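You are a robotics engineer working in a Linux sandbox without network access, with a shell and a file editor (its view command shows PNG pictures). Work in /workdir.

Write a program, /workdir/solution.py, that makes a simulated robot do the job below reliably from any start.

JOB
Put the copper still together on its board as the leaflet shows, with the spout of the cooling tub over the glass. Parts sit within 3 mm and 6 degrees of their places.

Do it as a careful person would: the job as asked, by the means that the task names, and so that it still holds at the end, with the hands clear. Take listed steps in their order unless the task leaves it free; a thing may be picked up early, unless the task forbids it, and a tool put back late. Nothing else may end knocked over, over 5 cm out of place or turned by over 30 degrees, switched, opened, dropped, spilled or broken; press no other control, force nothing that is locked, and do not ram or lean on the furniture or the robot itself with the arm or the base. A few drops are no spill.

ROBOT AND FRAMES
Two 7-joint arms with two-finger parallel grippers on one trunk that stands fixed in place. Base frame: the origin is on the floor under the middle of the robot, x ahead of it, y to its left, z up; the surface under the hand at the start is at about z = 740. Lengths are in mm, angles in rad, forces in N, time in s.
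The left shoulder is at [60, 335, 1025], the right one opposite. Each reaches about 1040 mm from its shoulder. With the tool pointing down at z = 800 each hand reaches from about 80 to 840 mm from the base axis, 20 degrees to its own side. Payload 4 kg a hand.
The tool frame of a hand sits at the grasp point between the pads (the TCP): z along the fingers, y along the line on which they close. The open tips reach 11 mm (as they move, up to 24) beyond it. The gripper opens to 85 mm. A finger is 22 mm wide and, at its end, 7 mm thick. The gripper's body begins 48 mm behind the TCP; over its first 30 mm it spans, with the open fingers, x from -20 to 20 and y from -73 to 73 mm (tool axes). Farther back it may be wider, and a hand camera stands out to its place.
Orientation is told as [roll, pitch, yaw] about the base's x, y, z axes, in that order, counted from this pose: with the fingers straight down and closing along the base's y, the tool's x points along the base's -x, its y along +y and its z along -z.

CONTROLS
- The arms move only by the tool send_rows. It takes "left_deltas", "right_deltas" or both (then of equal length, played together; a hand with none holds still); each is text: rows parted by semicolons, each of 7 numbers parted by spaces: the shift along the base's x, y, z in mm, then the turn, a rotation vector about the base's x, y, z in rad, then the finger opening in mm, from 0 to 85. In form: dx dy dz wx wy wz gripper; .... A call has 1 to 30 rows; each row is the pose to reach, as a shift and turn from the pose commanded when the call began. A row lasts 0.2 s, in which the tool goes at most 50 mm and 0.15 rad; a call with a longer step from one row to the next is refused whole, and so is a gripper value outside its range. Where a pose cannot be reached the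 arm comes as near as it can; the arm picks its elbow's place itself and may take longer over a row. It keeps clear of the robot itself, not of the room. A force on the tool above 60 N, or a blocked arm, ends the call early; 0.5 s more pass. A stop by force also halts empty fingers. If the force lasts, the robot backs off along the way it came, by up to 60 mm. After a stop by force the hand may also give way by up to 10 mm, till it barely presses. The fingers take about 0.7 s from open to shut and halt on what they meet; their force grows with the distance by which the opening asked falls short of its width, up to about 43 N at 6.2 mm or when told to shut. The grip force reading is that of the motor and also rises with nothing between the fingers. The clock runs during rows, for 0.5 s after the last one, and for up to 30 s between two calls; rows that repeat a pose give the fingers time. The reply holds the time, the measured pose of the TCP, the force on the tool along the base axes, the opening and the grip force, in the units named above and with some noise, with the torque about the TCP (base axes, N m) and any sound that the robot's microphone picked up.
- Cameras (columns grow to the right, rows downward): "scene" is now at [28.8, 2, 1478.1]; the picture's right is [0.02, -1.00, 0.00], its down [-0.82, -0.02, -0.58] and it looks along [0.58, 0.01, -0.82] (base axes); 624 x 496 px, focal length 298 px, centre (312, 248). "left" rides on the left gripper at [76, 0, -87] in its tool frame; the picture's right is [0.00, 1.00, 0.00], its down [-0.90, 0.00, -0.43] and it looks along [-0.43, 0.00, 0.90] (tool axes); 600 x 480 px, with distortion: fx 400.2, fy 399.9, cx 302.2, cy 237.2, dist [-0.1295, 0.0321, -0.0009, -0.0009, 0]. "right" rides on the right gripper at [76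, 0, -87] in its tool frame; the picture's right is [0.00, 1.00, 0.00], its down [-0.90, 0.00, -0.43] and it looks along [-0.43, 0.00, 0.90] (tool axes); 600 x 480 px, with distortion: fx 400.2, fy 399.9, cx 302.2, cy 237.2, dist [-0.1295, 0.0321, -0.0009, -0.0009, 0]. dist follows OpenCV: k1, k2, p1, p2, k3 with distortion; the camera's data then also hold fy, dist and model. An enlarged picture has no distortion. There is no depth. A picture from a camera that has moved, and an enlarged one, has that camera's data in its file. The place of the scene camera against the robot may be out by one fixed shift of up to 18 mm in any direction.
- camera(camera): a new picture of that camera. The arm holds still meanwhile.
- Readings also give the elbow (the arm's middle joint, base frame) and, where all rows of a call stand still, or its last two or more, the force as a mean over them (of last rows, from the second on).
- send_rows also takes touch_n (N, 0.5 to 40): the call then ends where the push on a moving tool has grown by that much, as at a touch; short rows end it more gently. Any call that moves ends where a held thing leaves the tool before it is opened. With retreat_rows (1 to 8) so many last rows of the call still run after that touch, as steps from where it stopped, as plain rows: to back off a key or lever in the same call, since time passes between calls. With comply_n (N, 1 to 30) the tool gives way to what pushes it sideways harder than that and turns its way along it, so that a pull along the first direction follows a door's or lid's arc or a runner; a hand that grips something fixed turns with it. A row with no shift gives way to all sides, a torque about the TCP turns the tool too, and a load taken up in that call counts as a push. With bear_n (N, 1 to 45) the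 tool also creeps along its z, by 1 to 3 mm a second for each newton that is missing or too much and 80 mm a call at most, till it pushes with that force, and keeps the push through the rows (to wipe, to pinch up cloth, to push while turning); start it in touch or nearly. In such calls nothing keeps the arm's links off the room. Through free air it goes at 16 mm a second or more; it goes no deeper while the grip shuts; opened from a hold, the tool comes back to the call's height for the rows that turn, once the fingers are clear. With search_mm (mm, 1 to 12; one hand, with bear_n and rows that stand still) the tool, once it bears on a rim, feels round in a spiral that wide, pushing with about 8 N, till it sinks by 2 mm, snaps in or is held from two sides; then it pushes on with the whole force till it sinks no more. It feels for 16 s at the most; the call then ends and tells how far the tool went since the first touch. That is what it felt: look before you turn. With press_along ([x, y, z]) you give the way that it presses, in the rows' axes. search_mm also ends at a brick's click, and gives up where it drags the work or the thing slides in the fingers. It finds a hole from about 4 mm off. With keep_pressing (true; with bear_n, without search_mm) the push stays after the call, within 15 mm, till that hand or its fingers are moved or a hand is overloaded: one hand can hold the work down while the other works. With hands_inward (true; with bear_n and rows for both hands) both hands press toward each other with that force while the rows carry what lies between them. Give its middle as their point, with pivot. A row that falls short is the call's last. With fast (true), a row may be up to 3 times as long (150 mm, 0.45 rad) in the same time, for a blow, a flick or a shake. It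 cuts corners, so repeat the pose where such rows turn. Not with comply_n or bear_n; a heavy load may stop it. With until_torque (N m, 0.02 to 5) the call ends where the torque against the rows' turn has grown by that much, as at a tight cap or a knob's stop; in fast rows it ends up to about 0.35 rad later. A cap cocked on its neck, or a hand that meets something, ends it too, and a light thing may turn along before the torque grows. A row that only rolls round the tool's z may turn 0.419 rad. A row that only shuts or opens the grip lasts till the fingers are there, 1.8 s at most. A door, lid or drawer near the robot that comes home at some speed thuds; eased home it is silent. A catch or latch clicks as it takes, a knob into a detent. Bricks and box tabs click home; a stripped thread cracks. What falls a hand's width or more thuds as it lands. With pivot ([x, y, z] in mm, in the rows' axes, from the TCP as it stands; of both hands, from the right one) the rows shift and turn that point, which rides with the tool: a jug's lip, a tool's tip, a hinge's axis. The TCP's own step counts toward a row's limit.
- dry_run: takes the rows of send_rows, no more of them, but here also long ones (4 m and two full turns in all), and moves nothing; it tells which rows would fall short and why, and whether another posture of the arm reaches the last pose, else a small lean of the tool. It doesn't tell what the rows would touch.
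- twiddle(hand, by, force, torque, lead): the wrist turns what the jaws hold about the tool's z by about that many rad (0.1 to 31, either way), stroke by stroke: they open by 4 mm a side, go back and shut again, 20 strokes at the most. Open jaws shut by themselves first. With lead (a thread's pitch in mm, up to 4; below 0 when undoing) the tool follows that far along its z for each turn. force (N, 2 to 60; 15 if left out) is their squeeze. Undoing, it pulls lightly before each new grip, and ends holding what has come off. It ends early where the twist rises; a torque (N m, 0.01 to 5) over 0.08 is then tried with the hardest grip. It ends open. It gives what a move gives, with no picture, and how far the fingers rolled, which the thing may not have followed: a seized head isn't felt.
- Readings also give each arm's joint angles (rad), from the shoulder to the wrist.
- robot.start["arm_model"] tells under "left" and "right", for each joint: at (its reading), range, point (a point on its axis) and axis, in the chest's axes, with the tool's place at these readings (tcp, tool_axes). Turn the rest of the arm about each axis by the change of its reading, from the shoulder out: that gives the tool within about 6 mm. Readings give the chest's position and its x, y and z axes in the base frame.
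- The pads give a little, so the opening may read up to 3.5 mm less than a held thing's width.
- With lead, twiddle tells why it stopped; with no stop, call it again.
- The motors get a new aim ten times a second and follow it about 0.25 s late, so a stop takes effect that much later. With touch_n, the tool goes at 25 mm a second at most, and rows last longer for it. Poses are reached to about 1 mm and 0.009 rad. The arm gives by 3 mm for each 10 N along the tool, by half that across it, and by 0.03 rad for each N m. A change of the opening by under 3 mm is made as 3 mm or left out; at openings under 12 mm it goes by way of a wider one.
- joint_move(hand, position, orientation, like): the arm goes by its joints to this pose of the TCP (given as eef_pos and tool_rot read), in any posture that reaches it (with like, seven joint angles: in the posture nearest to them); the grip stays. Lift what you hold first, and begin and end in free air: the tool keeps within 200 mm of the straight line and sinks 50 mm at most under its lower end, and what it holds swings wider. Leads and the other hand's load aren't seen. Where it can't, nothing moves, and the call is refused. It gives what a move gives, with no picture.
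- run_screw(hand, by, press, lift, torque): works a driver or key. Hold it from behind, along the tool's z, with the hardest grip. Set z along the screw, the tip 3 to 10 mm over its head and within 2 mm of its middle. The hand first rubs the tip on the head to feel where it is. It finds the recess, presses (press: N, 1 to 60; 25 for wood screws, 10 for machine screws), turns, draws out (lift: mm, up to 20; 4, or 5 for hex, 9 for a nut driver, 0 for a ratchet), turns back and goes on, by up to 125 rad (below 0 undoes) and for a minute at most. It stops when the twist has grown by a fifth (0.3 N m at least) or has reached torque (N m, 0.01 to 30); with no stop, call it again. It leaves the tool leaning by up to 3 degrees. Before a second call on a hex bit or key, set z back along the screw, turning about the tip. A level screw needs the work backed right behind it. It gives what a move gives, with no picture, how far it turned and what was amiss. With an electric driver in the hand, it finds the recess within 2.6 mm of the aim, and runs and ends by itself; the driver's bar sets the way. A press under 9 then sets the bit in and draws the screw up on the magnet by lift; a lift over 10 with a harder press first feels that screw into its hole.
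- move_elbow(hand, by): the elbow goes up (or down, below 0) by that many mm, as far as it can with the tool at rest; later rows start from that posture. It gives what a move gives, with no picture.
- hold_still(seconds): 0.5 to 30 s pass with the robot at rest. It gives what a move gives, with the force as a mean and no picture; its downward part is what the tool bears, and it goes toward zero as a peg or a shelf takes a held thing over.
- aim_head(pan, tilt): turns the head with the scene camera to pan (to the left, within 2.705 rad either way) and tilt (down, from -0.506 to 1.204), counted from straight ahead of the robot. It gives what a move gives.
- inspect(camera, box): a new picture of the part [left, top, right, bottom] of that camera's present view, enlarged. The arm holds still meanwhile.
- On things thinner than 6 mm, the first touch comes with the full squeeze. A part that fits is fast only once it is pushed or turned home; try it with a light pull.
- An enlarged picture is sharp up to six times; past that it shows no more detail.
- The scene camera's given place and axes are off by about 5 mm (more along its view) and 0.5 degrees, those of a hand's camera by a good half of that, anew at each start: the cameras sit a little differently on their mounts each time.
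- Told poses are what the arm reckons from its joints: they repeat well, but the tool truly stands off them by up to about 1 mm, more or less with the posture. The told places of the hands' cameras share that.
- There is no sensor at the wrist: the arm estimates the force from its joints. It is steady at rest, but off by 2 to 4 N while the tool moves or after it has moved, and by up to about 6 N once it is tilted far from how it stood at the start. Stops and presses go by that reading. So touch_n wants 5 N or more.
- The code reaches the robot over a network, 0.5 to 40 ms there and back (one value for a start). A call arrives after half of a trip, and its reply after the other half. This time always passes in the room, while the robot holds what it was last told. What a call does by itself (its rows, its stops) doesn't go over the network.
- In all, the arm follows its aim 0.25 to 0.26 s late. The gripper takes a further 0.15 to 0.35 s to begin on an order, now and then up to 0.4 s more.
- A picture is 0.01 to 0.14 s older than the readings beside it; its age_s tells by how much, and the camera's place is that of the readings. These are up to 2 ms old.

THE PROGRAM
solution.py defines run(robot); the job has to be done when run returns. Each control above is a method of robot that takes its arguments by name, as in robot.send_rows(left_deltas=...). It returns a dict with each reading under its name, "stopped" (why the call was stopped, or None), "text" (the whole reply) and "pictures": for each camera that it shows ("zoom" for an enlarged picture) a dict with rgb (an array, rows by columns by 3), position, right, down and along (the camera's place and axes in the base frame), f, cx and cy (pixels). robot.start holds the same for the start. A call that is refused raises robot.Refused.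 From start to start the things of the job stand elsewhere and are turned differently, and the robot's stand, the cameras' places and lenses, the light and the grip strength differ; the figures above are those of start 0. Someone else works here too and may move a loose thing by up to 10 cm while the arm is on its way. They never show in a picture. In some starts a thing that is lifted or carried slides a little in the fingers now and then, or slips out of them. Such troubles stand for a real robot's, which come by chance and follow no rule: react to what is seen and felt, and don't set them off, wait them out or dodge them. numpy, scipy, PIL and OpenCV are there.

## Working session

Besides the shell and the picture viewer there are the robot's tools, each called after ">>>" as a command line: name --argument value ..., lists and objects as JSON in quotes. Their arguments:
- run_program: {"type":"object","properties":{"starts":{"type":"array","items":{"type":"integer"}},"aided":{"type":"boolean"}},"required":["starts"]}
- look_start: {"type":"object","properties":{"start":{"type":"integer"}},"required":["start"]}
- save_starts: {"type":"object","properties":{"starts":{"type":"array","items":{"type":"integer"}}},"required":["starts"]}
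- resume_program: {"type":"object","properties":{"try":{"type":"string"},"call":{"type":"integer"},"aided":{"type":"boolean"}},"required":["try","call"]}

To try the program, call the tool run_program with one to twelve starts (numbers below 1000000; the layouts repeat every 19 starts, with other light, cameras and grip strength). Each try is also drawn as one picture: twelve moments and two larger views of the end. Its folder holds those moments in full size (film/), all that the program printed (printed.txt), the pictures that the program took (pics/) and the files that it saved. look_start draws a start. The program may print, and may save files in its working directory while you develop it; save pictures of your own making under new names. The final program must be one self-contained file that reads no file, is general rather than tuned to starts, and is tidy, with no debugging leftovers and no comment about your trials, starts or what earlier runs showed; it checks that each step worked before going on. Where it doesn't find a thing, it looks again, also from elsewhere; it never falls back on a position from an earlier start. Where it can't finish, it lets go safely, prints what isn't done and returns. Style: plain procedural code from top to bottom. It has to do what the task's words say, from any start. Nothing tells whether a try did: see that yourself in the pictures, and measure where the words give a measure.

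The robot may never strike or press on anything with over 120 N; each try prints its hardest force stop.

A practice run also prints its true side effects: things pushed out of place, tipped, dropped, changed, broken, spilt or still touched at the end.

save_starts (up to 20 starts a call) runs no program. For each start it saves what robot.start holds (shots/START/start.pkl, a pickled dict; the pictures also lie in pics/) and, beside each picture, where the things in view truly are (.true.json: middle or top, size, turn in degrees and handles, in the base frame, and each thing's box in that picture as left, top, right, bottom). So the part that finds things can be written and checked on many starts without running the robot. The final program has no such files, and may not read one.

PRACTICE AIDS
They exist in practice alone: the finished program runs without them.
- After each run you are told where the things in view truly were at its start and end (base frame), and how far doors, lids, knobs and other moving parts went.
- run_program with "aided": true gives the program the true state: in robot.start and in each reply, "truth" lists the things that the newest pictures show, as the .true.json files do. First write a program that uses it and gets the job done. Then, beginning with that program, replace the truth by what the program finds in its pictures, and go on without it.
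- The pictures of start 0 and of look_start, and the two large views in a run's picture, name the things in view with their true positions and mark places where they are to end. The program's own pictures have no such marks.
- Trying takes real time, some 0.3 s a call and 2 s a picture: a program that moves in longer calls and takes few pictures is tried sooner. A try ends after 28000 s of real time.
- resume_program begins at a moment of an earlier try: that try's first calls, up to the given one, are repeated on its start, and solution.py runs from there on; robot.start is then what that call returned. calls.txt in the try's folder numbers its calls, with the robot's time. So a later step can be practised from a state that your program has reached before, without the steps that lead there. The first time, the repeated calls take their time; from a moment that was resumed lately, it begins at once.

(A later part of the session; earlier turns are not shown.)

```bash
cd /workdir && cat src/e_steps.py
```

```text
# ---------------------------------------------------------------- taking and placing

# The ways to hold each part, the best first: the width between the pads, the point between them, their slope,
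# and the turns in degrees about the part's axis that lead to such grips from one that closes along x.
ACROSS = range(0, 180, 15)
GRIPS = {
    "burner": [(45.5, (0, 0, 17), 0, ACROSS)],
    "tripod": [(8.1, (45.2, 0, 47), 0, (45, 60, 75, 165, 180, 195, 285, 300, 315)),
               (9.5, (44.5, 0, 53), 0, (60, 180, 300)), (8.8, (0, 52, 22), 0, (30, 150, 270))],
    "boiler": [(58, (0, 0, 78.5), 0, ACROSS), (58, (0, 0, 83), 0, ACROSS)],
    "sieve": [(13, (0, 0, 30), 0, ACROSS), (3.6, (17, 0, 1.8), 1.57, EVERY_TURN)],
    "head": [(24, (0, 0, 69), 0, ACROSS)],
    "glass": [(39, (0, 0, 33), 0, ACROSS)],
    "tub": [(5.2, (45.7, 0, 70), 0.05, EVERY_TURN), (7, (45.5, 0, 81), 0.05, EVERY_TURN)],
    "coil": [(24, (0, 0, 95), 0, ACROSS)],
    "neck": [(11.5, (0, 0, 70.5), 0, (90,)), (15.8, (-49, 0, 92), 0, (0,)), (11.5, (0, 0, 70.5), -1.41, (0,)),
             (11.5, (75, 0, 30), 0, (0,)), (15.8, (-49, 0, 96), 0, (0,))],
    "thermometer": [(30, (0, 0, 23), 0, ACROSS)]}
GAPE = 12  # how much wider than a part the fingers are on their way to it

placings = dict.fromkeys(SEATS, 0)


def pinches(name, awkward, chance):
    """Each (width, frames between the pads that close along x, cost) in which the part may be gripped.

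    A part that lies awkwardly may also be gripped across any two opposite faces.
    """
    found = [(width, [spin(angle) @ frame(point, (0, slope, 0)) for angle in np.radians(degrees)], 3 * min(rank, 2))
             for rank, (width, point, slope, degrees) in enumerate(GRIPS[kind(name)])]
    mesh, others = mesh_of(name), {}
    spots, normals = mesh["spots"], mesh["normals"][mesh["spot_quads"]]
    for k in chance.permutation(np.flatnonzero(np.abs(normals @ things[name][2, :3]) < 0.6))[:120 * awkward]:
        depth, aside = (spots[k] - spots) @ normals[k], norm(np.cross(spots[k] - spots, normals[k]), axis=1)
        behind = depth[(normals @ normals[k] < -0.97) & (aside < 3) & (depth > 3) & (depth < 77)]
        if len(behind):
            width, turn = chance.choice(behind), Rotation.align_vectors(normals[k], (1, 0, 0))[0].as_rotvec()
            others.setdefault(2 * round(width / 2), []).append(frame(spots[k] - width / 2 * normals[k], turn))
    return found + [(width, frames, 9) for width, frames in others.items()]


def grips(name, awkward, width, frames):
    """The hand's poses in the part's frame for these pinches, coming from about above as it lies, and their costs."""
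    sides, slants, overlaps, offsets = np.reshape(np.meshgrid(
        (90, -90), range(-180, 180, 10), (2, 5, 8, 12, 17), (-7, 0, 7) if awkward else 0), (4, -1))
    fan = hand_poses((0, 0, 0), np.radians(np.c_[0 * sides, slants, sides]))
    fan[:, :3, 3] = (overlaps - tip(width))[:, None] * fan[:, :3, 2] + offsets[:, None] * fan[:, :3, 0]
    holds = np.array(frames)[:, None] @ fan
    lean, skew = tilt(things[name] @ holds, -UP), (things[name] @ holds)[..., 2, 1]
    keep = (lean < 1.25) & (np.abs(skew) < 0.6)
    return holds[keep], (6 / overlaps + np.abs(offsets) / 5 + 4 * lean ** 2 + 8 * skew ** 2)[keep]


def crowding(hand, poses, points, maps):
    """A cost that grows as the hand, here or on its way out, comes near to things, and is infinite at a touch."""
    near = np.maximum(rises(hand, poses, points, maps), rises(hand, backed(poses, 50), points, maps))
    near = near > -np.array([[1], [2.5], [2.5], [2.5]])
    return np.where(near[0], np.inf, 4 * near[1] + 1.5 * near[2] + 0.5 * near[3])


def ways_to_hold(name, maps, awkward, chance):
    """Each (hand, width, poses of that hand in the part's frame, costs) in which the part can be taken."""
    mesh, ways = mesh_of(name), []
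    body = np.vstack([mesh["spots"][:1500], mesh["points"]])
    for width, frames, price in pinches(name, awkward, chance):
        every, prices = grips(name, awkward, width, frames)
        points = hand_points(width, min(width + GAPE, 85))
        for hand in SIDES:
            poses = things[name] @ every
            costs = price + prices + 0.5 * parked(hand) + strain(hand, poses) + strain(hand, backed(poses, 70))
            some = np.flatnonzero(np.isfinite(costs))
            some = some[rises(hand, poses[some], points[::15], maps[:1])[0] < -1]
            some = some[[not fouls(place(inv(hold), body), width) for hold in every[some]]]
            costs = costs[some] + crowding(hand, poses[some], points, maps)
            if np.isfinite(costs).any():
                ways.append((hand, width, every[some][np.isfinite(costs)], costs[np.isfinite(costs)]))
    return sorted(ways, key=lambda way: way[3].min())[:12]


def ways_to_lie(name, pose):
    """Attitudes in which to let go of a part on the table, their costs, and whether it then stands upright.

    The best is that it comes to rest upright, or if it cannot stand, with the right side up for its way to the still.
    """
    mesh = mesh_of(name)
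    hinge = np.cross(next((-hold[2, :3] for _, hold in held.values()), pose[2, :3]), UP)
    hinge = np.eye(3)[0] if name == "neck" or norm(hinge) < 0.2 else unit(hinge)
    best = {"neck": -90 * np.sign(things["board"][0, 1]), "thermometer": 50}.get(name, 0)
    leans = np.arange(-180, 181, 5)
    attitudes = [lying(mesh, frame(turn=lean * hinge)) for lean in np.radians(leans)]
    heights = np.array([place(attitude, mesh["spots"].mean(0))[2] for attitude in attitudes])
    ends = np.arange(len(leans))
    for _ in leans:
        nearby = np.clip(ends + np.arange(-2, 3)[:, None], 0, len(leans) - 1)
        ends = nearby[np.argmin(heights[nearby], 0), np.arange(len(leans))]
    misses = np.abs(leans[ends] - best)
    worst = np.maximum.reduce([np.roll(misses, shift) for shift in range(-2, 3)])
    costs = worst / 5 + (heights - heights[ends]) / 4
    return [(attitudes[k], costs[k], leans[ends[k]] == 0)
            for k in np.argsort(costs) if leans[k] > -100 and (ends[k] == k or leans[k] % 20 == 0)]


def retaking(name, goals, maps):
    """The cost of reaching for a part that lies so, with the hand slanting in from the part's top."""
    spots = (goals @ frame(GRIPS[kind(name)][-1][1]))[:, :3, 3] * (1 - UP) + (TABLE + 50) * UP
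    yaws = np.arctan2(goals[:, 1, 2], goals[:, 0, 2])
    poses = hand_poses(spots, np.outer(yaws, UP) + (0, 0.95, 0))
    costs = [strain(hand, poses) + crowding(hand, poses, hand_points(60, 60), maps) for hand in SIDES]
    return np.minimum(np.min(costs, 0), 10)


def places_on_table(name, pose, maps):
    """For each attitude, poses in which to set a part down so that it is then easier to take, and their costs."""
    mesh, spots = mesh_of(name), table_spots(60)
    free = height_maps([mesh["radius"] + 25], name)[0].take(map_cells(spots)) < TABLE + 3
    spots = spots[free & on_table(spots, 100)]
    far = norm(spots - things["board"][:3, 3], axis=1) / 100 + norm(spots - pose[:3, 3], axis=1) / 200
    near = np.argsort(far)[:10]
    stands = np.reshape([turned(frame(spot), range(0, 360, 30)) for spot in spots[near]], (-1, 4, 4))
    for attitude, cost, upright in ways_to_lie(name, pose):
        goals = stands @ attitude
        costs = cost + np.repeat(far[near], 12) + (0 if upright else retaking(name, goals, maps))
        new = [np.greater(gap(goal, pose), (60, 0.7)).any() for goal in goals]
        if any(new):
            yield goals[new], costs[new]


def destinations(name, pose, maps, set_aside):
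    """Where the part may go, the best first: equally tilted poses, their costs and depth, the hand's steepest lean."""
    if not set_aside:
        depth = SEATS[name][2]
        yield seats(name), np.zeros(1), depth, 1.5 if name in RESTS else 0.55
        if name == "thermometer":
            yield seats(name, EVERY_TURN), np.zeros(1), depth, 1.5
    for goals, costs in places_on_table(name, pose, maps):
        yield goals, costs, 0, 1.45


def plan(name, doubt, set_aside=False):
    """Hand, width, grip, goal and depth of the easiest next move of the part; with doubt, of another easy one."""
    pose = next((tool(hand) @ hold for hand, (_, hold) in held.items()), things.get(name))
    maps, chance = height_maps((2, 6, 12, 20), name), np.random.default_rng(doubt)
    if held:
        ways = [(hand, openings[hand], inv(hold)[None], np.zeros(1)) for hand, (_, hold) in held.items()]
    else:
        ways = ways_to_hold(name, maps, doubt > 0 or tilt(pose) > 0.1, chance)
    lowest, move = np.inf, None
    for goals, goal_costs, depth, steepest in destinations(name, pose, maps, set_aside):
        goal_costs = goal_costs + doubt * chance.random(len(goals))
        for hand, width, holds, costs in ways:
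            points, placing = hand_points(width, width + 10), goals[0] @ holds
            lean, bottom = tilt(placing, -UP), (placing[:, 2, :3] @ points[::3].T).min(1) + placing[:, 2, 3]
            costs = costs + 5 * lean ** 2 + doubt * chance.random(len(costs))
            costs[(lean > steepest) | (bottom < TABLE + (1 if held else 3))] = np.inf
            some = np.argsort(costs)[:min(np.sum(costs + goal_costs.min() < lowest), 30000 // len(goals))]
            holds, placing = holds[some], goals[:, None] @ holds[some]
            cost = (costs[some] + goal_costs[:, None] + strain(hand, placing)
                    + np.maximum(strain(hand, raised(placing, depth + 30)), strain(hand, backed(placing, 55)))
                    + 0.15 * np.abs(posture(hand, placing)[4] - posture(hand, pose @ holds)[4]))
            order = np.argsort(cost, None)
            for first in range(0, len(order), 200):
                i, k = np.unravel_index(order[first:first + 200], cost.shape)
                if cost[i[0], k[0]] >= lowest:
                    break
                total = cost[i, k] + crowding(hand, placing[i, k], points, maps)
                if total.min() < lowest:
                    j = np.argmin(total)
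                    lowest, move = total[j], (hand, width, holds[k[j]], goals[i[j]], depth)
        if move and depth:
            break
    if not move:
        raise Trouble("there is no way to move the %s" % name)
    return move


def look_in_hand(robot, hand):
    """Corrects how the held part sits in the fingers."""
    name, hold = held[hand]
    mesh, pose, others = mesh_of(name), tool(hand) @ hold, bodies()
    views = [hand_view(robot, hand, corners(mesh, pose))]
    firm = home_in(mesh, [pose], shifts_within(0), views, others, (0.3, 0.7, 0.15, 0.01, 0.002, 0.015), tool(hand))
    best, shifts = (1.12 * score_in(views, mesh, firm, others), firm), shifts_within(10, 1.2, tool(hand)[:3, ::2].T)
    pads = tool(hand) @ frame((0, 0, tip(openings[hand]) - 8))
    for swing in sorted(range(-84, 85, 12), key=abs):
        guesses = [pads @ frame(turn=(0, angle, 0)) @ inv(pads) @ pose for angle in np.radians(swing + np.r_[-6:7:3])]
        slack = (2, 1.5, 4, 0.06, 0.06, 0.06) if swing else (1, 0.7, 3, 0.02, 0.03, 0.03)
        slid = home_in(mesh, guesses, shifts, views, others, slack, pads if swing else tool(hand))
        score = score_in(views, mesh, slid, others) * (0.85 if swing else 1)
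        best = max(best, (score, slid), key=lambda item: item[0])
        if best[0] > WELL_SEEN:
            break
    if best[0] < 0.28:
        raise Trouble("the %s is not seen in the fingers" % name)
    held[hand] = name, inv(tool(hand)) @ best[1]
    if np.greater(gap(held[hand][1], hold), (15, 0.15)).any():
        raise Trouble("the %s has turned in the fingers" % name)


def draw_out(robot, hand):
    """Slides a part that has just been gripped out from under whatever hangs over it."""
    name, hold = held[hand]
    points = corners(mesh_of(name), tool(hand) @ hold)
    roofs = np.vstack([place(pose, mesh["spots"][mesh["normals"][mesh["spot_quads"]] @ pose[2, :3] < -0.4])
                       for mesh, pose in bodies()])
    roofs = KDTree(roofs[roofs[:, 2] > points[:, 2].min() + 15, :2])
    for shift in sorted(shifts_within(60, 5), key=norm):
        if roofs.query((points + shift)[:, :2], distance_upper_bound=5)[0].min() > 2.5:
            if shift.any():
                follow(robot, hand, frame(shift + 4 * unit(shift) + UP) @ aims[hand], 4, touch_n=12)
            return


def take(robot, name, hand, width, grip):
    mesh, planned = mesh_of(name), things[name]
    clear = tip(width) + 25 - corners(mesh, inv(grip))[:, 2].min()
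    park(robot, but=hand)
    openings[hand] = min(width + GAPE, 85)
    travel(robot, hand, backed(planned @ grip, clear))
    for back, reach in ((clear, 12), (0, 4)):
        if not track(name, hand_view(robot, hand, corners(mesh, things[name])), reach):
            lose(name)
            raise Trouble("the %s is not where it was" % name)
        if np.greater(gap(things[name], planned), (8, 0.15)).any():
            raise Trouble("the %s has been moved" % name)
        follow(robot, hand, backed(things[name] @ grip, back), 10)
        if back:
            follow(robot, hand, things[name] @ grip, 5, touch_n=8)
            if gap(tool(hand), things[name] @ grip)[0] > 3:
                raise Trouble("the fingers met something on their way to the %s" % name)
    pause(robot)
    hold = inv(tool(hand)) @ things[name]
    set_fingers(robot, hand, 0)
    if abs(readings[hand + "_gripper_width"] - width) > 3.5:
        set_fingers(robot, hand, min(width + GAPE, 85))
        raise Trouble("the fingers missed the %s" % name)
    openings[hand], held[hand] = width, (name, hold)
    del things[name]
    draw_out(robot, hand)
    rise(robot, hand, 20, 5)
    look_in_hand(robot, hand)


def let_go(robot, hand, by):
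    name, hold = held.pop(hand)
    things[name] = tool(hand) @ hold
    set_fingers(robot, hand, min(openings[hand] + by, 85))
    follow(robot, hand, backed(aims[hand], 55), 10)


def set_down(robot, name, hand, goal):
    """Sets the held part down on the table, to be taken anew."""
    travel(robot, hand, raised(goal, 50) @ inv(held[hand][1]))
    follow(robot, hand, raised(aims[hand], -80), 4, touch_n=7)
    let_go(robot, hand, 24)
    lose(name)


def put_in(robot, name, hand, goal, depth):
    """Puts the held part into its seat."""
    travel(robot, hand, raised(goal, depth + 20) @ inv(held[hand][1]))
    look_in_hand(robot, hand)
    change = track_still(hand_view(robot, hand), [(mesh_of(name), tool(hand) @ held[hand][1])])
    if gap(change @ goal, goal)[0] > 8:
        raise Trouble("the board has been moved")
    seated = change @ goal @ inv(held[hand][1])
    follow(robot, hand, raised(seated, depth + 12), 8)
    follow(robot, hand, raised(seated, depth + 4), 8)
    pause(robot)
    follow(robot, hand, raised(seated, -1.5), 2 if depth < 20 else 4, touch_n=15)
    if tool(hand)[2, 3] > seated[2, 3] + 2.5:
        send(robot, hand, np.array([aims[hand]] * 2), bear_n=14, search_mm=3, press_along=[0, 0, -1])
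        aims[hand] = tool(hand)
    if abs(tool(hand)[2, 3] - seated[2, 3]) > 3.5:
        follow(robot, hand, raised(seated, depth + 20), 5)
        raise Trouble("the %s did not go in" % name)
    pause(robot)
    let_go(robot, hand, 10)


def back_off(robot):
    """Gets the empty hands clear after a step that went wrong."""
    for hand in SIDES:
        if hand not in held and not parked(hand):
            set_fingers(robot, hand, openings[hand])
            follow(robot, hand, backed(aims[hand], 40), 8, touch_n=15)


def take_stock(robot):
    """Takes back what is known of the parts that are no longer seen in their places."""
    for name in review(robot):
        if name not in built:
            lose(name)
        elif SEATS[name][3] not in built:
            built.remove(name)


def advance(robot, name, doubt, set_aside):
    """One move of a part toward its seat, or the look that finds it sitting there."""
    if not held:
        if name not in missing:
            examine(robot, name)
        for lost in list(missing):
            find(robot, lost)
        if in_place(name, 1 + max(placings[name] - 1, 0) / 4):
            built.append(name)
            return
        if SEATS[name][3] in built:
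            raise Trouble("the %s is under the %s" % (name, SEATS[name][3]))
        take(robot, name, *plan(name, doubt)[:3])
    hand, _, _, goal, depth = plan(name, doubt, set_aside)
    if depth:
        put_in(robot, name, hand, goal, depth)
        placings[name] += 1
    else:
        set_down(robot, name, hand, goal)


def assemble(robot):
    ends = [seats(name)[0] for name in ("tripod 1", "tripod 2")]
    if "tripod 1" in things and "tripod 2" in things:
        things["tripod 1"], things["tripod 2"] = sorted(
            (things["tripod 1"], things["tripod 2"]), key=lambda pose: gap(pose, ends[0])[0] - gap(pose, ends[1])[0])
    turns, mishap, tries_in_hand = dict.fromkeys(SEATS, 0), None, 0
    while len(built) < len(SEATS):
        try:
            tries_in_hand = tries_in_hand + 1 if held else 0
            name = next(name for name in SEATS if name not in built)
            turns[name] += 1
            if turns[name] > 24:
                return
            if mishap:
                back_off(robot)
            if isinstance(mishap, Dropped):
                take_stock(robot)
            else:
                advance(robot, name, min(max(turns[name] - 3, 0), 12), tries_in_hand > 2)
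                if len(built) == len(SEATS):
                    take_stock(robot)
            mishap = None
        except (Trouble, robot.Refused) as trouble:
            print("Trying again:", trouble)
            turns[name] += 8 * isinstance(trouble, Lost)
            mishap = trouble


def clear_hands(robot):
    """Sets down what is still held and takes the hands away."""
    for doubt in range(5):
        try:
            for hand, (name, _) in list(held.items()):
                if doubt < 3:
                    set_down(robot, name, hand, plan(name, doubt, set_aside=True)[3])
                else:
                    follow(robot, hand, raised(aims[hand], TABLE - aims[hand][2, 3]), 5, touch_n=7)
                    let_go(robot, hand, 24)
            if doubt or len(built) < len(SEATS):
                back_off(robot)
            park(robot)
            return
        except (Trouble, robot.Refused) as trouble:
            print("Trying again:", trouble)
    print("The hands could not be taken away.")


def run(robot):
    readings.update(robot.start)
    for hand in SIDES:
        picture = robot.start["pictures"][hand]
        aims[hand], lenses[hand] = tool(hand), dict(picture, mount=inv(tool(hand)) @ told_pose(picture))
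    for _ in range(3):
        try:
            survey(robot)
        except (Trouble, robot.Refused) as trouble:
            print("Trying again:", trouble)
        else:
            assemble(robot)
            break
    clear_hands(robot)
    undone = [name for name in SEATS if name not in built or not in_place(name, 1.15)]
    print("Not in place: " + ", ".join(undone) if undone else "The still is put together.")
```

```bash
cd /workdir && cat src/b_vision.py
```

```text
# ---------------------------------------------------------------- matching meshes to pictures

mounts = {name: np.eye(4) for name in ("scene", "left", "right")}
greys = {}
table = {}


def told_pose(picture):
    pose = frame(picture["position"])
    pose[:3, :3] = Rotation.from_matrix(np.c_[picture["right"], picture["down"], picture["along"]]).as_matrix()
    return pose


def slopes(smooth):
    """The products xx, xy and yy of the picture's slopes, summed over its brightness and its colours."""
    tensor = np.zeros_like(smooth)
    for mix in ((1 / 3, 1 / 3, 1 / 3), (1.2, -1.2, 0), (0.4, 0.4, -0.8)):
        tone = cv2.transform(np.log(smooth + 25), np.float32([mix]))
        gx, gy = cv2.Sobel(tone, -1, 1, 0, scale=1 / 8), cv2.Sobel(tone, -1, 0, 1, scale=1 / 8)
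        for k, (a, b) in enumerate(((gx, gx), (gx, gy), (gy, gy))):
            tensor[..., k] += a * b
    return tensor


def make_view(picture, camera, blockers=(), scale=1.0):
    """What the matching needs of an undistorted picture; blockers are (mesh, pose) that may hide things in it."""
    rgb = np.asarray(picture["rgb"], np.float32)
    if scale < 1:
        rgb = cv2.resize(rgb, None, fx=scale, fy=scale, interpolation=cv2.INTER_AREA)
    rgb = cv2.GaussianBlur(rgb, (0, 0), 0.9)
    tensor = slopes(rgb)
    return dict(camera=camera, told=told_pose(picture), f=picture["f"] * scale, size=np.array(rgb.shape[1::-1]),
                centre=np.array([picture["cx"], picture["cy"]]) * scale - 0.5, level=np.log(rgb + 6),
                tensor=tensor, grain=float(np.sqrt(np.median(tensor[..., 0] + tensor[..., 2]))),
                blockers=list(blockers), picture=picture)


def eye(view):
    return view["told"] @ mounts[view["camera"]]


def pixels(view, local):
    return view["centre"] + view["f"] * local[..., :2] / np.maximum(local[..., 2:], 1.0)


def within(view, at, border=3):
    inside = (at > border) & (at < view["size"] - 1 - border)
    return inside[..., 0] & inside[..., 1]


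def sample(image, at):
    return cv2.remap(image, np.float32(at), None, cv2.INTER_LINEAR)


def facing(mesh, pose):
    """Which quads face a camera, the mesh's pose being given in that camera's frame."""
    return np.sum(mesh["normals"] * (inv(pose)[:3, 3] - mesh["points"][mesh["quads"][:, 0]]), 1) > 0


def hidden(local, bodies):
    """Which of these points, in a camera's frame, lie behind one of the (mesh, pose in that frame)."""
    ray = local[:, :2] / local[:, 2:]
    out = np.zeros(len(local), bool)
    for mesh, pose in bodies:
        middle = place(pose, mesh["middle"])
        if norm(np.cross(unit(local), middle), axis=1).min() > mesh["radius"]:
            continue
        corner = place(pose, mesh["points"])[mesh["quads"]]
        flat = corner[..., :2] / np.maximum(corner[..., 2:], 1.0)
        low, high = flat.min(1), flat.max(1)
        keep = np.flatnonzero(facing(mesh, pose) & (corner[..., 2].min(1) > 5)
                              & (high > ray.min(0)).all(1) & (low < ray.max(0)).all(1))
        low, high = low[keep], high[keep]
        i, k = np.nonzero((ray[:, :1] > low[:, 0]) & (ray[:, :1] < high[:, 0])
                          & (ray[:, 1:] > low[:, 1]) & (ray[:, 1:] < high[:, 1]))
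        k = keep[k]
        a = flat[k] - ray[i, None]
        b = np.roll(a, -1, 1)
        inside = (a[..., 0] * b[..., 1] - a[..., 1] * b[..., 0] < 1e-12).all(1)
        normal = mesh["normals"][k] @ pose[:3, :3].T
        share = np.sum(normal * corner[k, 0], 1) / np.minimum(np.sum(normal * local[i], 1), -1e-9)
        out[i[inside & ((1 - share) * local[i, 2] > 1.0)]] = True
    return out


def shown(points, mesh, pose, view, others, framed):
    """Which of these points of the mesh the view shows; unless framed, they may lie beyond its border."""
    to_eye = inv(eye(view))
    local = place(to_eye @ pose, points)
    keep = (local[:, 2] > 20) & (within(view, pixels(view, local)) | (not framed))
    if keep.any():
        bodies = [(mesh, pose), *others, *view["blockers"]] if framed else [(mesh, pose)]
        keep[keep] = ~hidden(local[keep], [(m, to_eye @ p) for m, p in bodies])
    return keep


def outline(mesh, pose, view, others=(), count=500, framed=True):
    """Points on the edges of the mesh that this view shows, with their tangents, in the mesh's frame."""
    local = inv(eye(view)) @ pose
    front = facing(mesh, local)[mesh["sides"]]
    ends = mesh["points"][mesh["edges"][(front[:, 0] != front[:, 1]) | (mesh["sharp"] & front.any(1))]]
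    flat = pixels(view, place(local, ends))
    length = np.clip(norm(flat[:, 1] - flat[:, 0], axis=1), 1e-6, 900)
    if framed:
        length *= (flat.max(1) > 0).all(1) & (flat.min(1) < view["size"]).all(1)
    total = np.cumsum(length)
    marks = np.arange(0.5, total[-1], max(2.0, total[-1] / count))
    k = np.searchsorted(total, marks)
    points = ends[k, 0] + ((total[k] - marks) / length[k])[:, None] * (ends[k, 1] - ends[k, 0])
    keep = shown(points, mesh, pose, view, others, framed)
    return points[keep], unit(ends[k, 1] - ends[k, 0])[keep]


def surface(mesh, pose, view, others=(), count=400, framed=True):
    """Spots of the mesh that this view shows, evenly spread in the picture, and what they are made of."""
    spots, quads = mesh["spots"][:3 * count], mesh["spot_quads"][:3 * count]
    frontal = np.sum(mesh["normals"][quads] * unit((inv(pose) @ eye(view))[:3, 3] - spots), 1)
    keep = frontal > np.linspace(0.05, 1, len(spots))
    keep[keep] = shown(spots[keep], mesh, pose, view, others, framed)
    return spots[keep], mesh["stuff"][quads[keep]]


def across(view, local, points, tangents):
    """The pixels of outline points and the unit normals of the outline there."""
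    at = pixels(view, place(local, points))
    along = unit(pixels(view, place(local, points + 0.1 * tangents)) - at)
    return at, np.stack([-along[:, 1], along[:, 0]], 1)


def strength(view, at, normal):
    """The slope of the picture along these normals, and from 0 to 1 how clear an edge that is."""
    xx, xy, yy = np.moveaxis(sample(view["tensor"], at), -1, 0)
    nx, ny = np.moveaxis(normal.astype(np.float32), -1, 0)
    square = nx * nx * xx + 2 * nx * ny * xy + ny * ny * yy
    slope = np.sqrt(np.maximum(square - 3 * (xx + yy - square), 0))
    return slope, slope ** 2 / (slope ** 2 + (2.0 * view["grain"] + 1e-4) ** 2) * (0.6 + 0.4 * slope / (slope + 0.04))


def edges_near(view, at, normal, span):
    """For each outline point the offsets of the four best edges along its normal, and their weights."""
    steps = np.arange(-span - 1, span + 2.0)
    slope, clear = strength(view, at[:, None] + steps[:, None] * normal[:, None], normal[:, None])
    before, here, after = slope[:, :-2], slope[:, 1:-1], slope[:, 2:]
    weight = clear[:, 1:-1] * ((here > before) & (here >= after))
    offset = steps[1:-1] + 0.5 * (after - before) / np.maximum(2 * here - before - after, 1e-9)
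    best = np.argsort(-weight, 1)[:, :4]
    weight = np.take_along_axis(weight, best, 1)
    return np.take_along_axis(offset, best, 1) * (weight > 0), weight


def fit(mesh, pose, views, slack, others=(), spans=(8, 4, 3), about=None):
    """Draws the pose onto the edges in the views, held back by the six slacks along and about a frame's axes."""
    about = pose if about is None else about
    offset, stiffness, change = inv(about) @ pose, (np.array(slack) + 1e-6) ** -2, np.zeros(6)
    for span in spans:
        rows, offsets, weights = [], [], []
        for view in views:
            points, tangents = outline(mesh, pose, view, others)
            if len(points) < 8:
                continue
            to_eye = inv(eye(view)) @ pose
            at, normal = across(view, to_eye, points, tangents)
            local = place(to_eye, points)
            pull = np.c_[normal, -np.sum(normal * local[:, :2], 1) / local[:, 2]] * view["f"] / local[:, 2:]
            pull = pull @ (to_eye @ inv(offset))[:3, :3]
            rows.append(np.c_[pull, np.cross(place(offset, points), pull)])
            found, weight = edges_near(view, at, normal, span)
            offsets.append(found)
            weights.append(weight)
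        if not rows:
            break
        rows, offsets, weights = np.vstack(rows), np.vstack(offsets), np.vstack(weights)
        step = np.zeros(6)
        for width in np.geomspace(span / 2, max(0.8, span / 5), 8):
            miss = offsets - (rows @ step)[:, None]
            trust = weights * np.exp(-0.5 * (miss / width) ** 2)
            trust /= (trust.sum(1, keepdims=True) + 0.15) * (3 * width) ** 2
            step += np.linalg.solve(rows.T @ (rows * trust.sum(1, keepdims=True)) + np.diag(stiffness),
                                    rows.T @ (trust * miss).sum(1) - (change + step) * stiffness)
        change += step
        pose = about @ frame(change[:3], change[3:]) @ offset
    return pose


def grid(low, high, step):
    return np.stack(np.meshgrid(np.arange(low[0], high[0], step), np.arange(low[1], high[1], step), [TABLE],
                                indexing="ij"), -1)[:, :, 0]


def on_table(spots, border=0):
    return (np.abs(place(inv(table["pose"]), spots)[..., :2]) < table["half"] - border).all(-1)


def table_spots(step):
    spots = grid((50, -1000), (1200, 1000), step)
    return spots[on_table(spots)]


def learn_table(view):
    """The rectangle of the table top, from where the view shows its grey."""
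    spots = grid((50, -1000), (1200, 1000), 4)
    at = pixels(view, place(inv(eye(view)), spots))
    red, light, blue = np.moveaxis(sample(view["level"], at) - greys[view["camera"]], -1, 0)
    bare = within(view, at) & (np.hypot(red - light, light - blue) < 0.11) & (light > -0.4) & (light < 0.3)
    bare = cv2.morphologyEx(bare.astype(np.uint8), cv2.MORPH_OPEN, np.ones((7, 7), np.uint8))
    labels = cv2.connectedComponents(cv2.dilate(bare, np.ones((5, 5), np.uint8)))[1] * bare
    top = labels == 1 + np.argmax(np.bincount(labels.ravel(), minlength=2)[1:])
    middle, size, angle = cv2.minAreaRect(spots[top, :2].astype(np.float32))
    table.update(pose=frame((*middle, TABLE), (0, 0, np.radians(angle))), half=np.array(size) / 2)


def learn_grey(views):
    """The colour that the table has in this camera: the commonest one where the table should be."""
    levels = []
    for view in views:
        at = pixels(view, place(inv(eye(view)), grid((280, -480), (800, 480), 8)))
        levels.append(sample(view["level"], at)[within(view, at)])
    levels = np.vstack(levels)
    levels = levels[levels[:, 0] - levels[:, 2] <= np.percentile(levels[:, 0] - levels[:, 2], 25) + 0.2]
    greys[views[0]["camera"]] = np.median(levels, 0)


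def ramp(values, low, high):
    return np.clip((values - low) / (high - low), 0, 1)


def suits(level):
    """For each stuff and each pixel, from 0 to 255, how well these colours, taken against the table's, suit it."""
    red, light, blue = np.moveaxis(level, -1, 0)
    warm, yellow = red - light, light - blue
    hue, vivid = np.degrees(np.arctan2(yellow, warm)), np.hypot(warm, yellow)
    dull, metal = 255 * ramp(vivid, 0.3, 0.18), 255 * ramp(vivid, 0.12, 0.25)
    green = cv2.GaussianBlur(yellow - 1.2 * warm, (0, 0), 1.5)
    return np.uint8([
        metal * ramp(hue, 15, 25) * ramp(hue, 56, 48),
        metal * ramp(hue, 57, 64) * ramp(hue, 98, 88),
        metal * ramp(hue, 45, 50) * ramp(hue, 70, 62),
        dull * ramp(light, -0.3, -0.5),
        dull * ramp(light, 0.1, 0.3),
        dull * ramp(light, -0.9, -0.6),
        dull * ramp(green, 0.015, 0.045) * ramp(light, 0.55, 0.4) * ramp(light, -0.6, -0.4),
        255 * ramp(light, -0.3, -0.6) * ramp(green, 0.12, 0.25) * ramp(warm, 0.1, 0)])


def tints(view):
    if "tints" not in view:
        view["tints"] = np.hstack([suits(band - greys[view["camera"]]) for band in np.array_split(view["level"], 4)])
    return view["tints"]


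def unexplained(view, others):
    """The tints without those that the known things account for."""
    layers = tints(view).copy()
    for mesh, pose in others:
        local = inv(eye(view)) @ pose
        corner = place(local, mesh["points"])[mesh["quads"]]
        keep = facing(mesh, local) & (corner[..., 2].min(1) > 20)
        for quad, stuff in zip(np.round(pixels(view, corner[keep])).astype(np.int32), mesh["stuff"][keep]):
            cv2.fillConvexPoly(layers[stuff], quad, 0)
    return layers


def tint_at(layers, at, stuff):
    _, height, width = layers.shape
    x, y = (at[..., 0] + 0.5).astype(np.int32), (at[..., 1] + 0.5).astype(np.int32)
    inside = (x >= 0) & (x < width) & (y >= 0) & (y < height)
    return layers.take(((stuff * height + y) * width + x) * inside) * inside / np.float32(255)


def shifted_pixels(view, pose, points, shifts):
    """The pixels of the points (rows) under each shift (columns) of their pose."""
    to_eye = inv(eye(view))
    x, y, z = np.float32(place(to_eye @ pose, points).T)[:, :, None] + np.float32(to_eye[:3, :3] @ shifts.T)[:, None]
    scale = float(view["f"]) / np.maximum(z, 1)
    return cv2.merge([x * scale + float(view["centre"][0]), y * scale + float(view["centre"][1])])


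def edge_scores(mesh, pose, view, shifts, others=(), framed=True):
    """How well the mesh's edges lie on the picture's, for each shift of the pose."""
    points, tangents = outline(mesh, pose, view, others, 200, framed)
    if len(points) < 12:
        return np.zeros(len(shifts))
    normal = across(view, inv(eye(view)) @ pose, points, tangents)[1][:, None]
    return np.concatenate([strength(view, shifted_pixels(view, pose, points, some), normal)[1].mean(0)
                           for some in np.array_split(shifts, len(shifts) // 2000 + 1)])


def near_outlines(view, at, bodies, near):
    """Which of these pixels lie close to the outline of one of the bodies."""
    lines = [np.full((1, 2), -99.0)]
    for k, (mesh, pose) in enumerate(bodies):
        points = outline(mesh, pose, view, bodies[:k] + bodies[k + 1:], 1500)[0]
        lines.append(pixels(view, place(inv(eye(view)) @ pose, points)))
    return KDTree(np.vstack(lines)).query(at, distance_upper_bound=near)[0] < near


def score_in(views, mesh, pose, others, per_mm=2.5, strict=False):
    """From 0 to 1, how well the edges in the views bear out the mesh at this pose.

    A strict score leaves out the edges that the other things would make there anyway.
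    """
    total, count = 0.0, 30 if strict else 10
    for view in views:
        view = rescaled(view, place(pose, mesh["middle"]), per_mm)
        points, tangents = outline(mesh, pose, view, others)
        if len(points) >= 8:
            at, normal = across(view, inv(eye(view)) @ pose, points, tangents)
            offsets, weights = edges_near(view, at, normal, 3)
            hits = (weights * np.exp(-0.5 * (offsets / 1.2) ** 2)).max(1)
            hits = hits[~near_outlines(view, at, others, 4)] if strict else hits
            total, count = total + hits.sum(), count + len(hits)
    return total / count


def colour_in(view, mesh, pose, others):
    """How well the colours bear out the mesh at this pose, and the share of it that the view shows."""
    spots, stuff = surface(mesh, pose, view, others)
    if len(spots) < 5:
        return 0.0, 0.0
    colour = tint_at(tints(view), pixels(view, place(inv(eye(view)) @ pose, spots)), stuff).mean()
    return colour, len(spots) / len(surface(mesh, pose, view, framed=False)[0])


def rescaled(view, middle, per_mm):
    """The view at no more than so many pixels per mm at that point."""
    now = view["f"] / max(place(inv(eye(view)), middle)[2], 60)
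    scale = 2 ** (np.round(2 * np.log2(per_mm / now)) / 2)
    if scale >= 1:
        return view
    if scale not in view:
        view[scale] = make_view(view["picture"], view["camera"], view["blockers"], scale)
    return view[scale]


def shifts_within(reach, step=1.2, axes=np.eye(3)[:2]):
    marks = np.arange(-np.ceil(reach / step), np.ceil(reach / step) + 1) * step
    return np.stack(np.meshgrid(*[marks] * len(axes)), -1).reshape(-1, len(axes)) @ axes


def home_in(mesh, guesses, shifts, views, others, slack, about=None, per_mm=1.2):
    """The pose that suits the views best, starting from the best of the guesses under any of the shifts."""
    middle = place(guesses[0], mesh["middle"])
    coarse, fine = ([rescaled(view, middle, scale) for view in views] for scale in (per_mm, 4.0))
    scores = np.array([sum(edge_scores(mesh, guess, view, shifts, others) for view in coarse) for guess in guesses])
    scores = (scores + 1e-6) * (1 - 0.1 * norm(shifts, axis=1) / (norm(shifts, axis=1).max() + 1))
    k, j = np.unravel_index(np.argmax(scores), scores.shape)
    pose = frame(shifts[j]) @ guesses[k]
    for scaled, spans in ((coarse, (4, 3)), (fine, (5, 3, 3))):
        pose = fit(mesh, pose, scaled, slack, others, spans,
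                   frame(place(pose, mesh["middle"])) if about is None else about)
    return pose


def search(mesh, attitudes, spots, step, view, others, loose=False, strict=False):
    """The likeliest (score, pose) of the mesh in these attitudes at these spots, a step apart, the best first.

    A loose search lets the height and the tilt follow the picture as well; a strict one discounts known edges.
    """
    spots = spots[within(view, pixels(view, place(inv(eye(view)), spots + mesh["middle"][2] * UP)))]
    if not len(spots):
        return []
    coarse = rescaled(view, spots.mean(0), 1.7 / step)
    layers = unexplained(coarse, others)
    if strict:
        known = near_outlines(coarse, np.indices(coarse["size"]).T, others, 2.5)
        coarse = dict(coarse, tensor=coarse["tensor"] * ~known[..., None])
    way = eye(view)[:3, 3] - spots.mean(0)
    width = int(2 * mesh["radius"] * coarse["f"] / norm(way)) + 3
    at = pixels(coarse, place(inv(eye(view)), spots + mesh["middle"][2] * UP))
    busy = np.uint8(255) * (coarse["tensor"][..., 0] + coarse["tensor"][..., 2] > (3 * coarse["grain"]) ** 2)
    shares = np.array([cv2.blur(layer, (width, width)) for layer in (*layers, busy)])
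    plenty = [(tint_at(shares, at, stuff) > 0.03) & (tint_at(shares, at, 8) > 2 / width) for stuff in range(8)]
    found = []
    for attitude in attitudes:
        frontal = mesh["normals"][mesh["spot_quads"][:600]] @ attitude[:3, :3].T @ unit(way)
        chosen = np.flatnonzero(frontal > np.linspace(0.1, 1, 600))[:80]
        stuff = mesh["stuff"][mesh["spot_quads"][chosen]]
        left = spots[plenty[np.bincount(stuff).argmax()]]
        total = np.zeros(len(left))
        for first, last, least in ((0, 4, 0.2), (4, 16, 0.35), (16, 80, 0.45)):
            if len(left) and first < len(chosen):
                at = shifted_pixels(coarse, attitude, mesh["spots"][chosen[first:last]], left)
                total = total + tint_at(layers, at, stuff[first:last, None]).sum(0)
                keep = total > least * len(chosen[:last])
                left, total = left[keep], total[keep]
        cells = np.floor(left[:, :2] / (0.25 * norm(way))) @ [1, 1000]
        for number in np.unique(cells):
            near, colour = left[cells == number], total[cells == number] / len(chosen)
            middle = near[np.argmax(colour)]
            scores = colour * edge_scores(mesh, frame(middle) @ attitude, coarse, near - middle, framed=False)
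            found.append((scores.max(), frame(near[np.argmax(scores)]) @ attitude))
    tried, fitted = [], []
    for _, pose in sorted(found, key=lambda item: -item[0]):
        if len(tried) < 6 + 10 * loose and not any(np.less(gap(pose, other), (4 * step, 0.3)).all() for other in tried):
            tried.append(pose)
            level = frame(place(pose, mesh["middle"]))
            slack = np.array([step, step, 4 * loose, 0.06 * loose, 0.06 * loose, 0.05])
            pose = fit(mesh, pose, [coarse], 2 * slack, others, (4, 3), level)
            fine = rescaled(view, level[:3, 3], 3.4 / step)
            pose = fit(mesh, pose, [fine], slack, others, (4, 3), level)
            colour, share = colour_in(fine, mesh, pose, others)
            edges = score_in([view], mesh, pose, others, 3.4 / step, strict)
            fitted.append((edges * colour * min(1.0, 1.5 * share), pose))
    return sorted(fitted, key=lambda item: -item[0])
```

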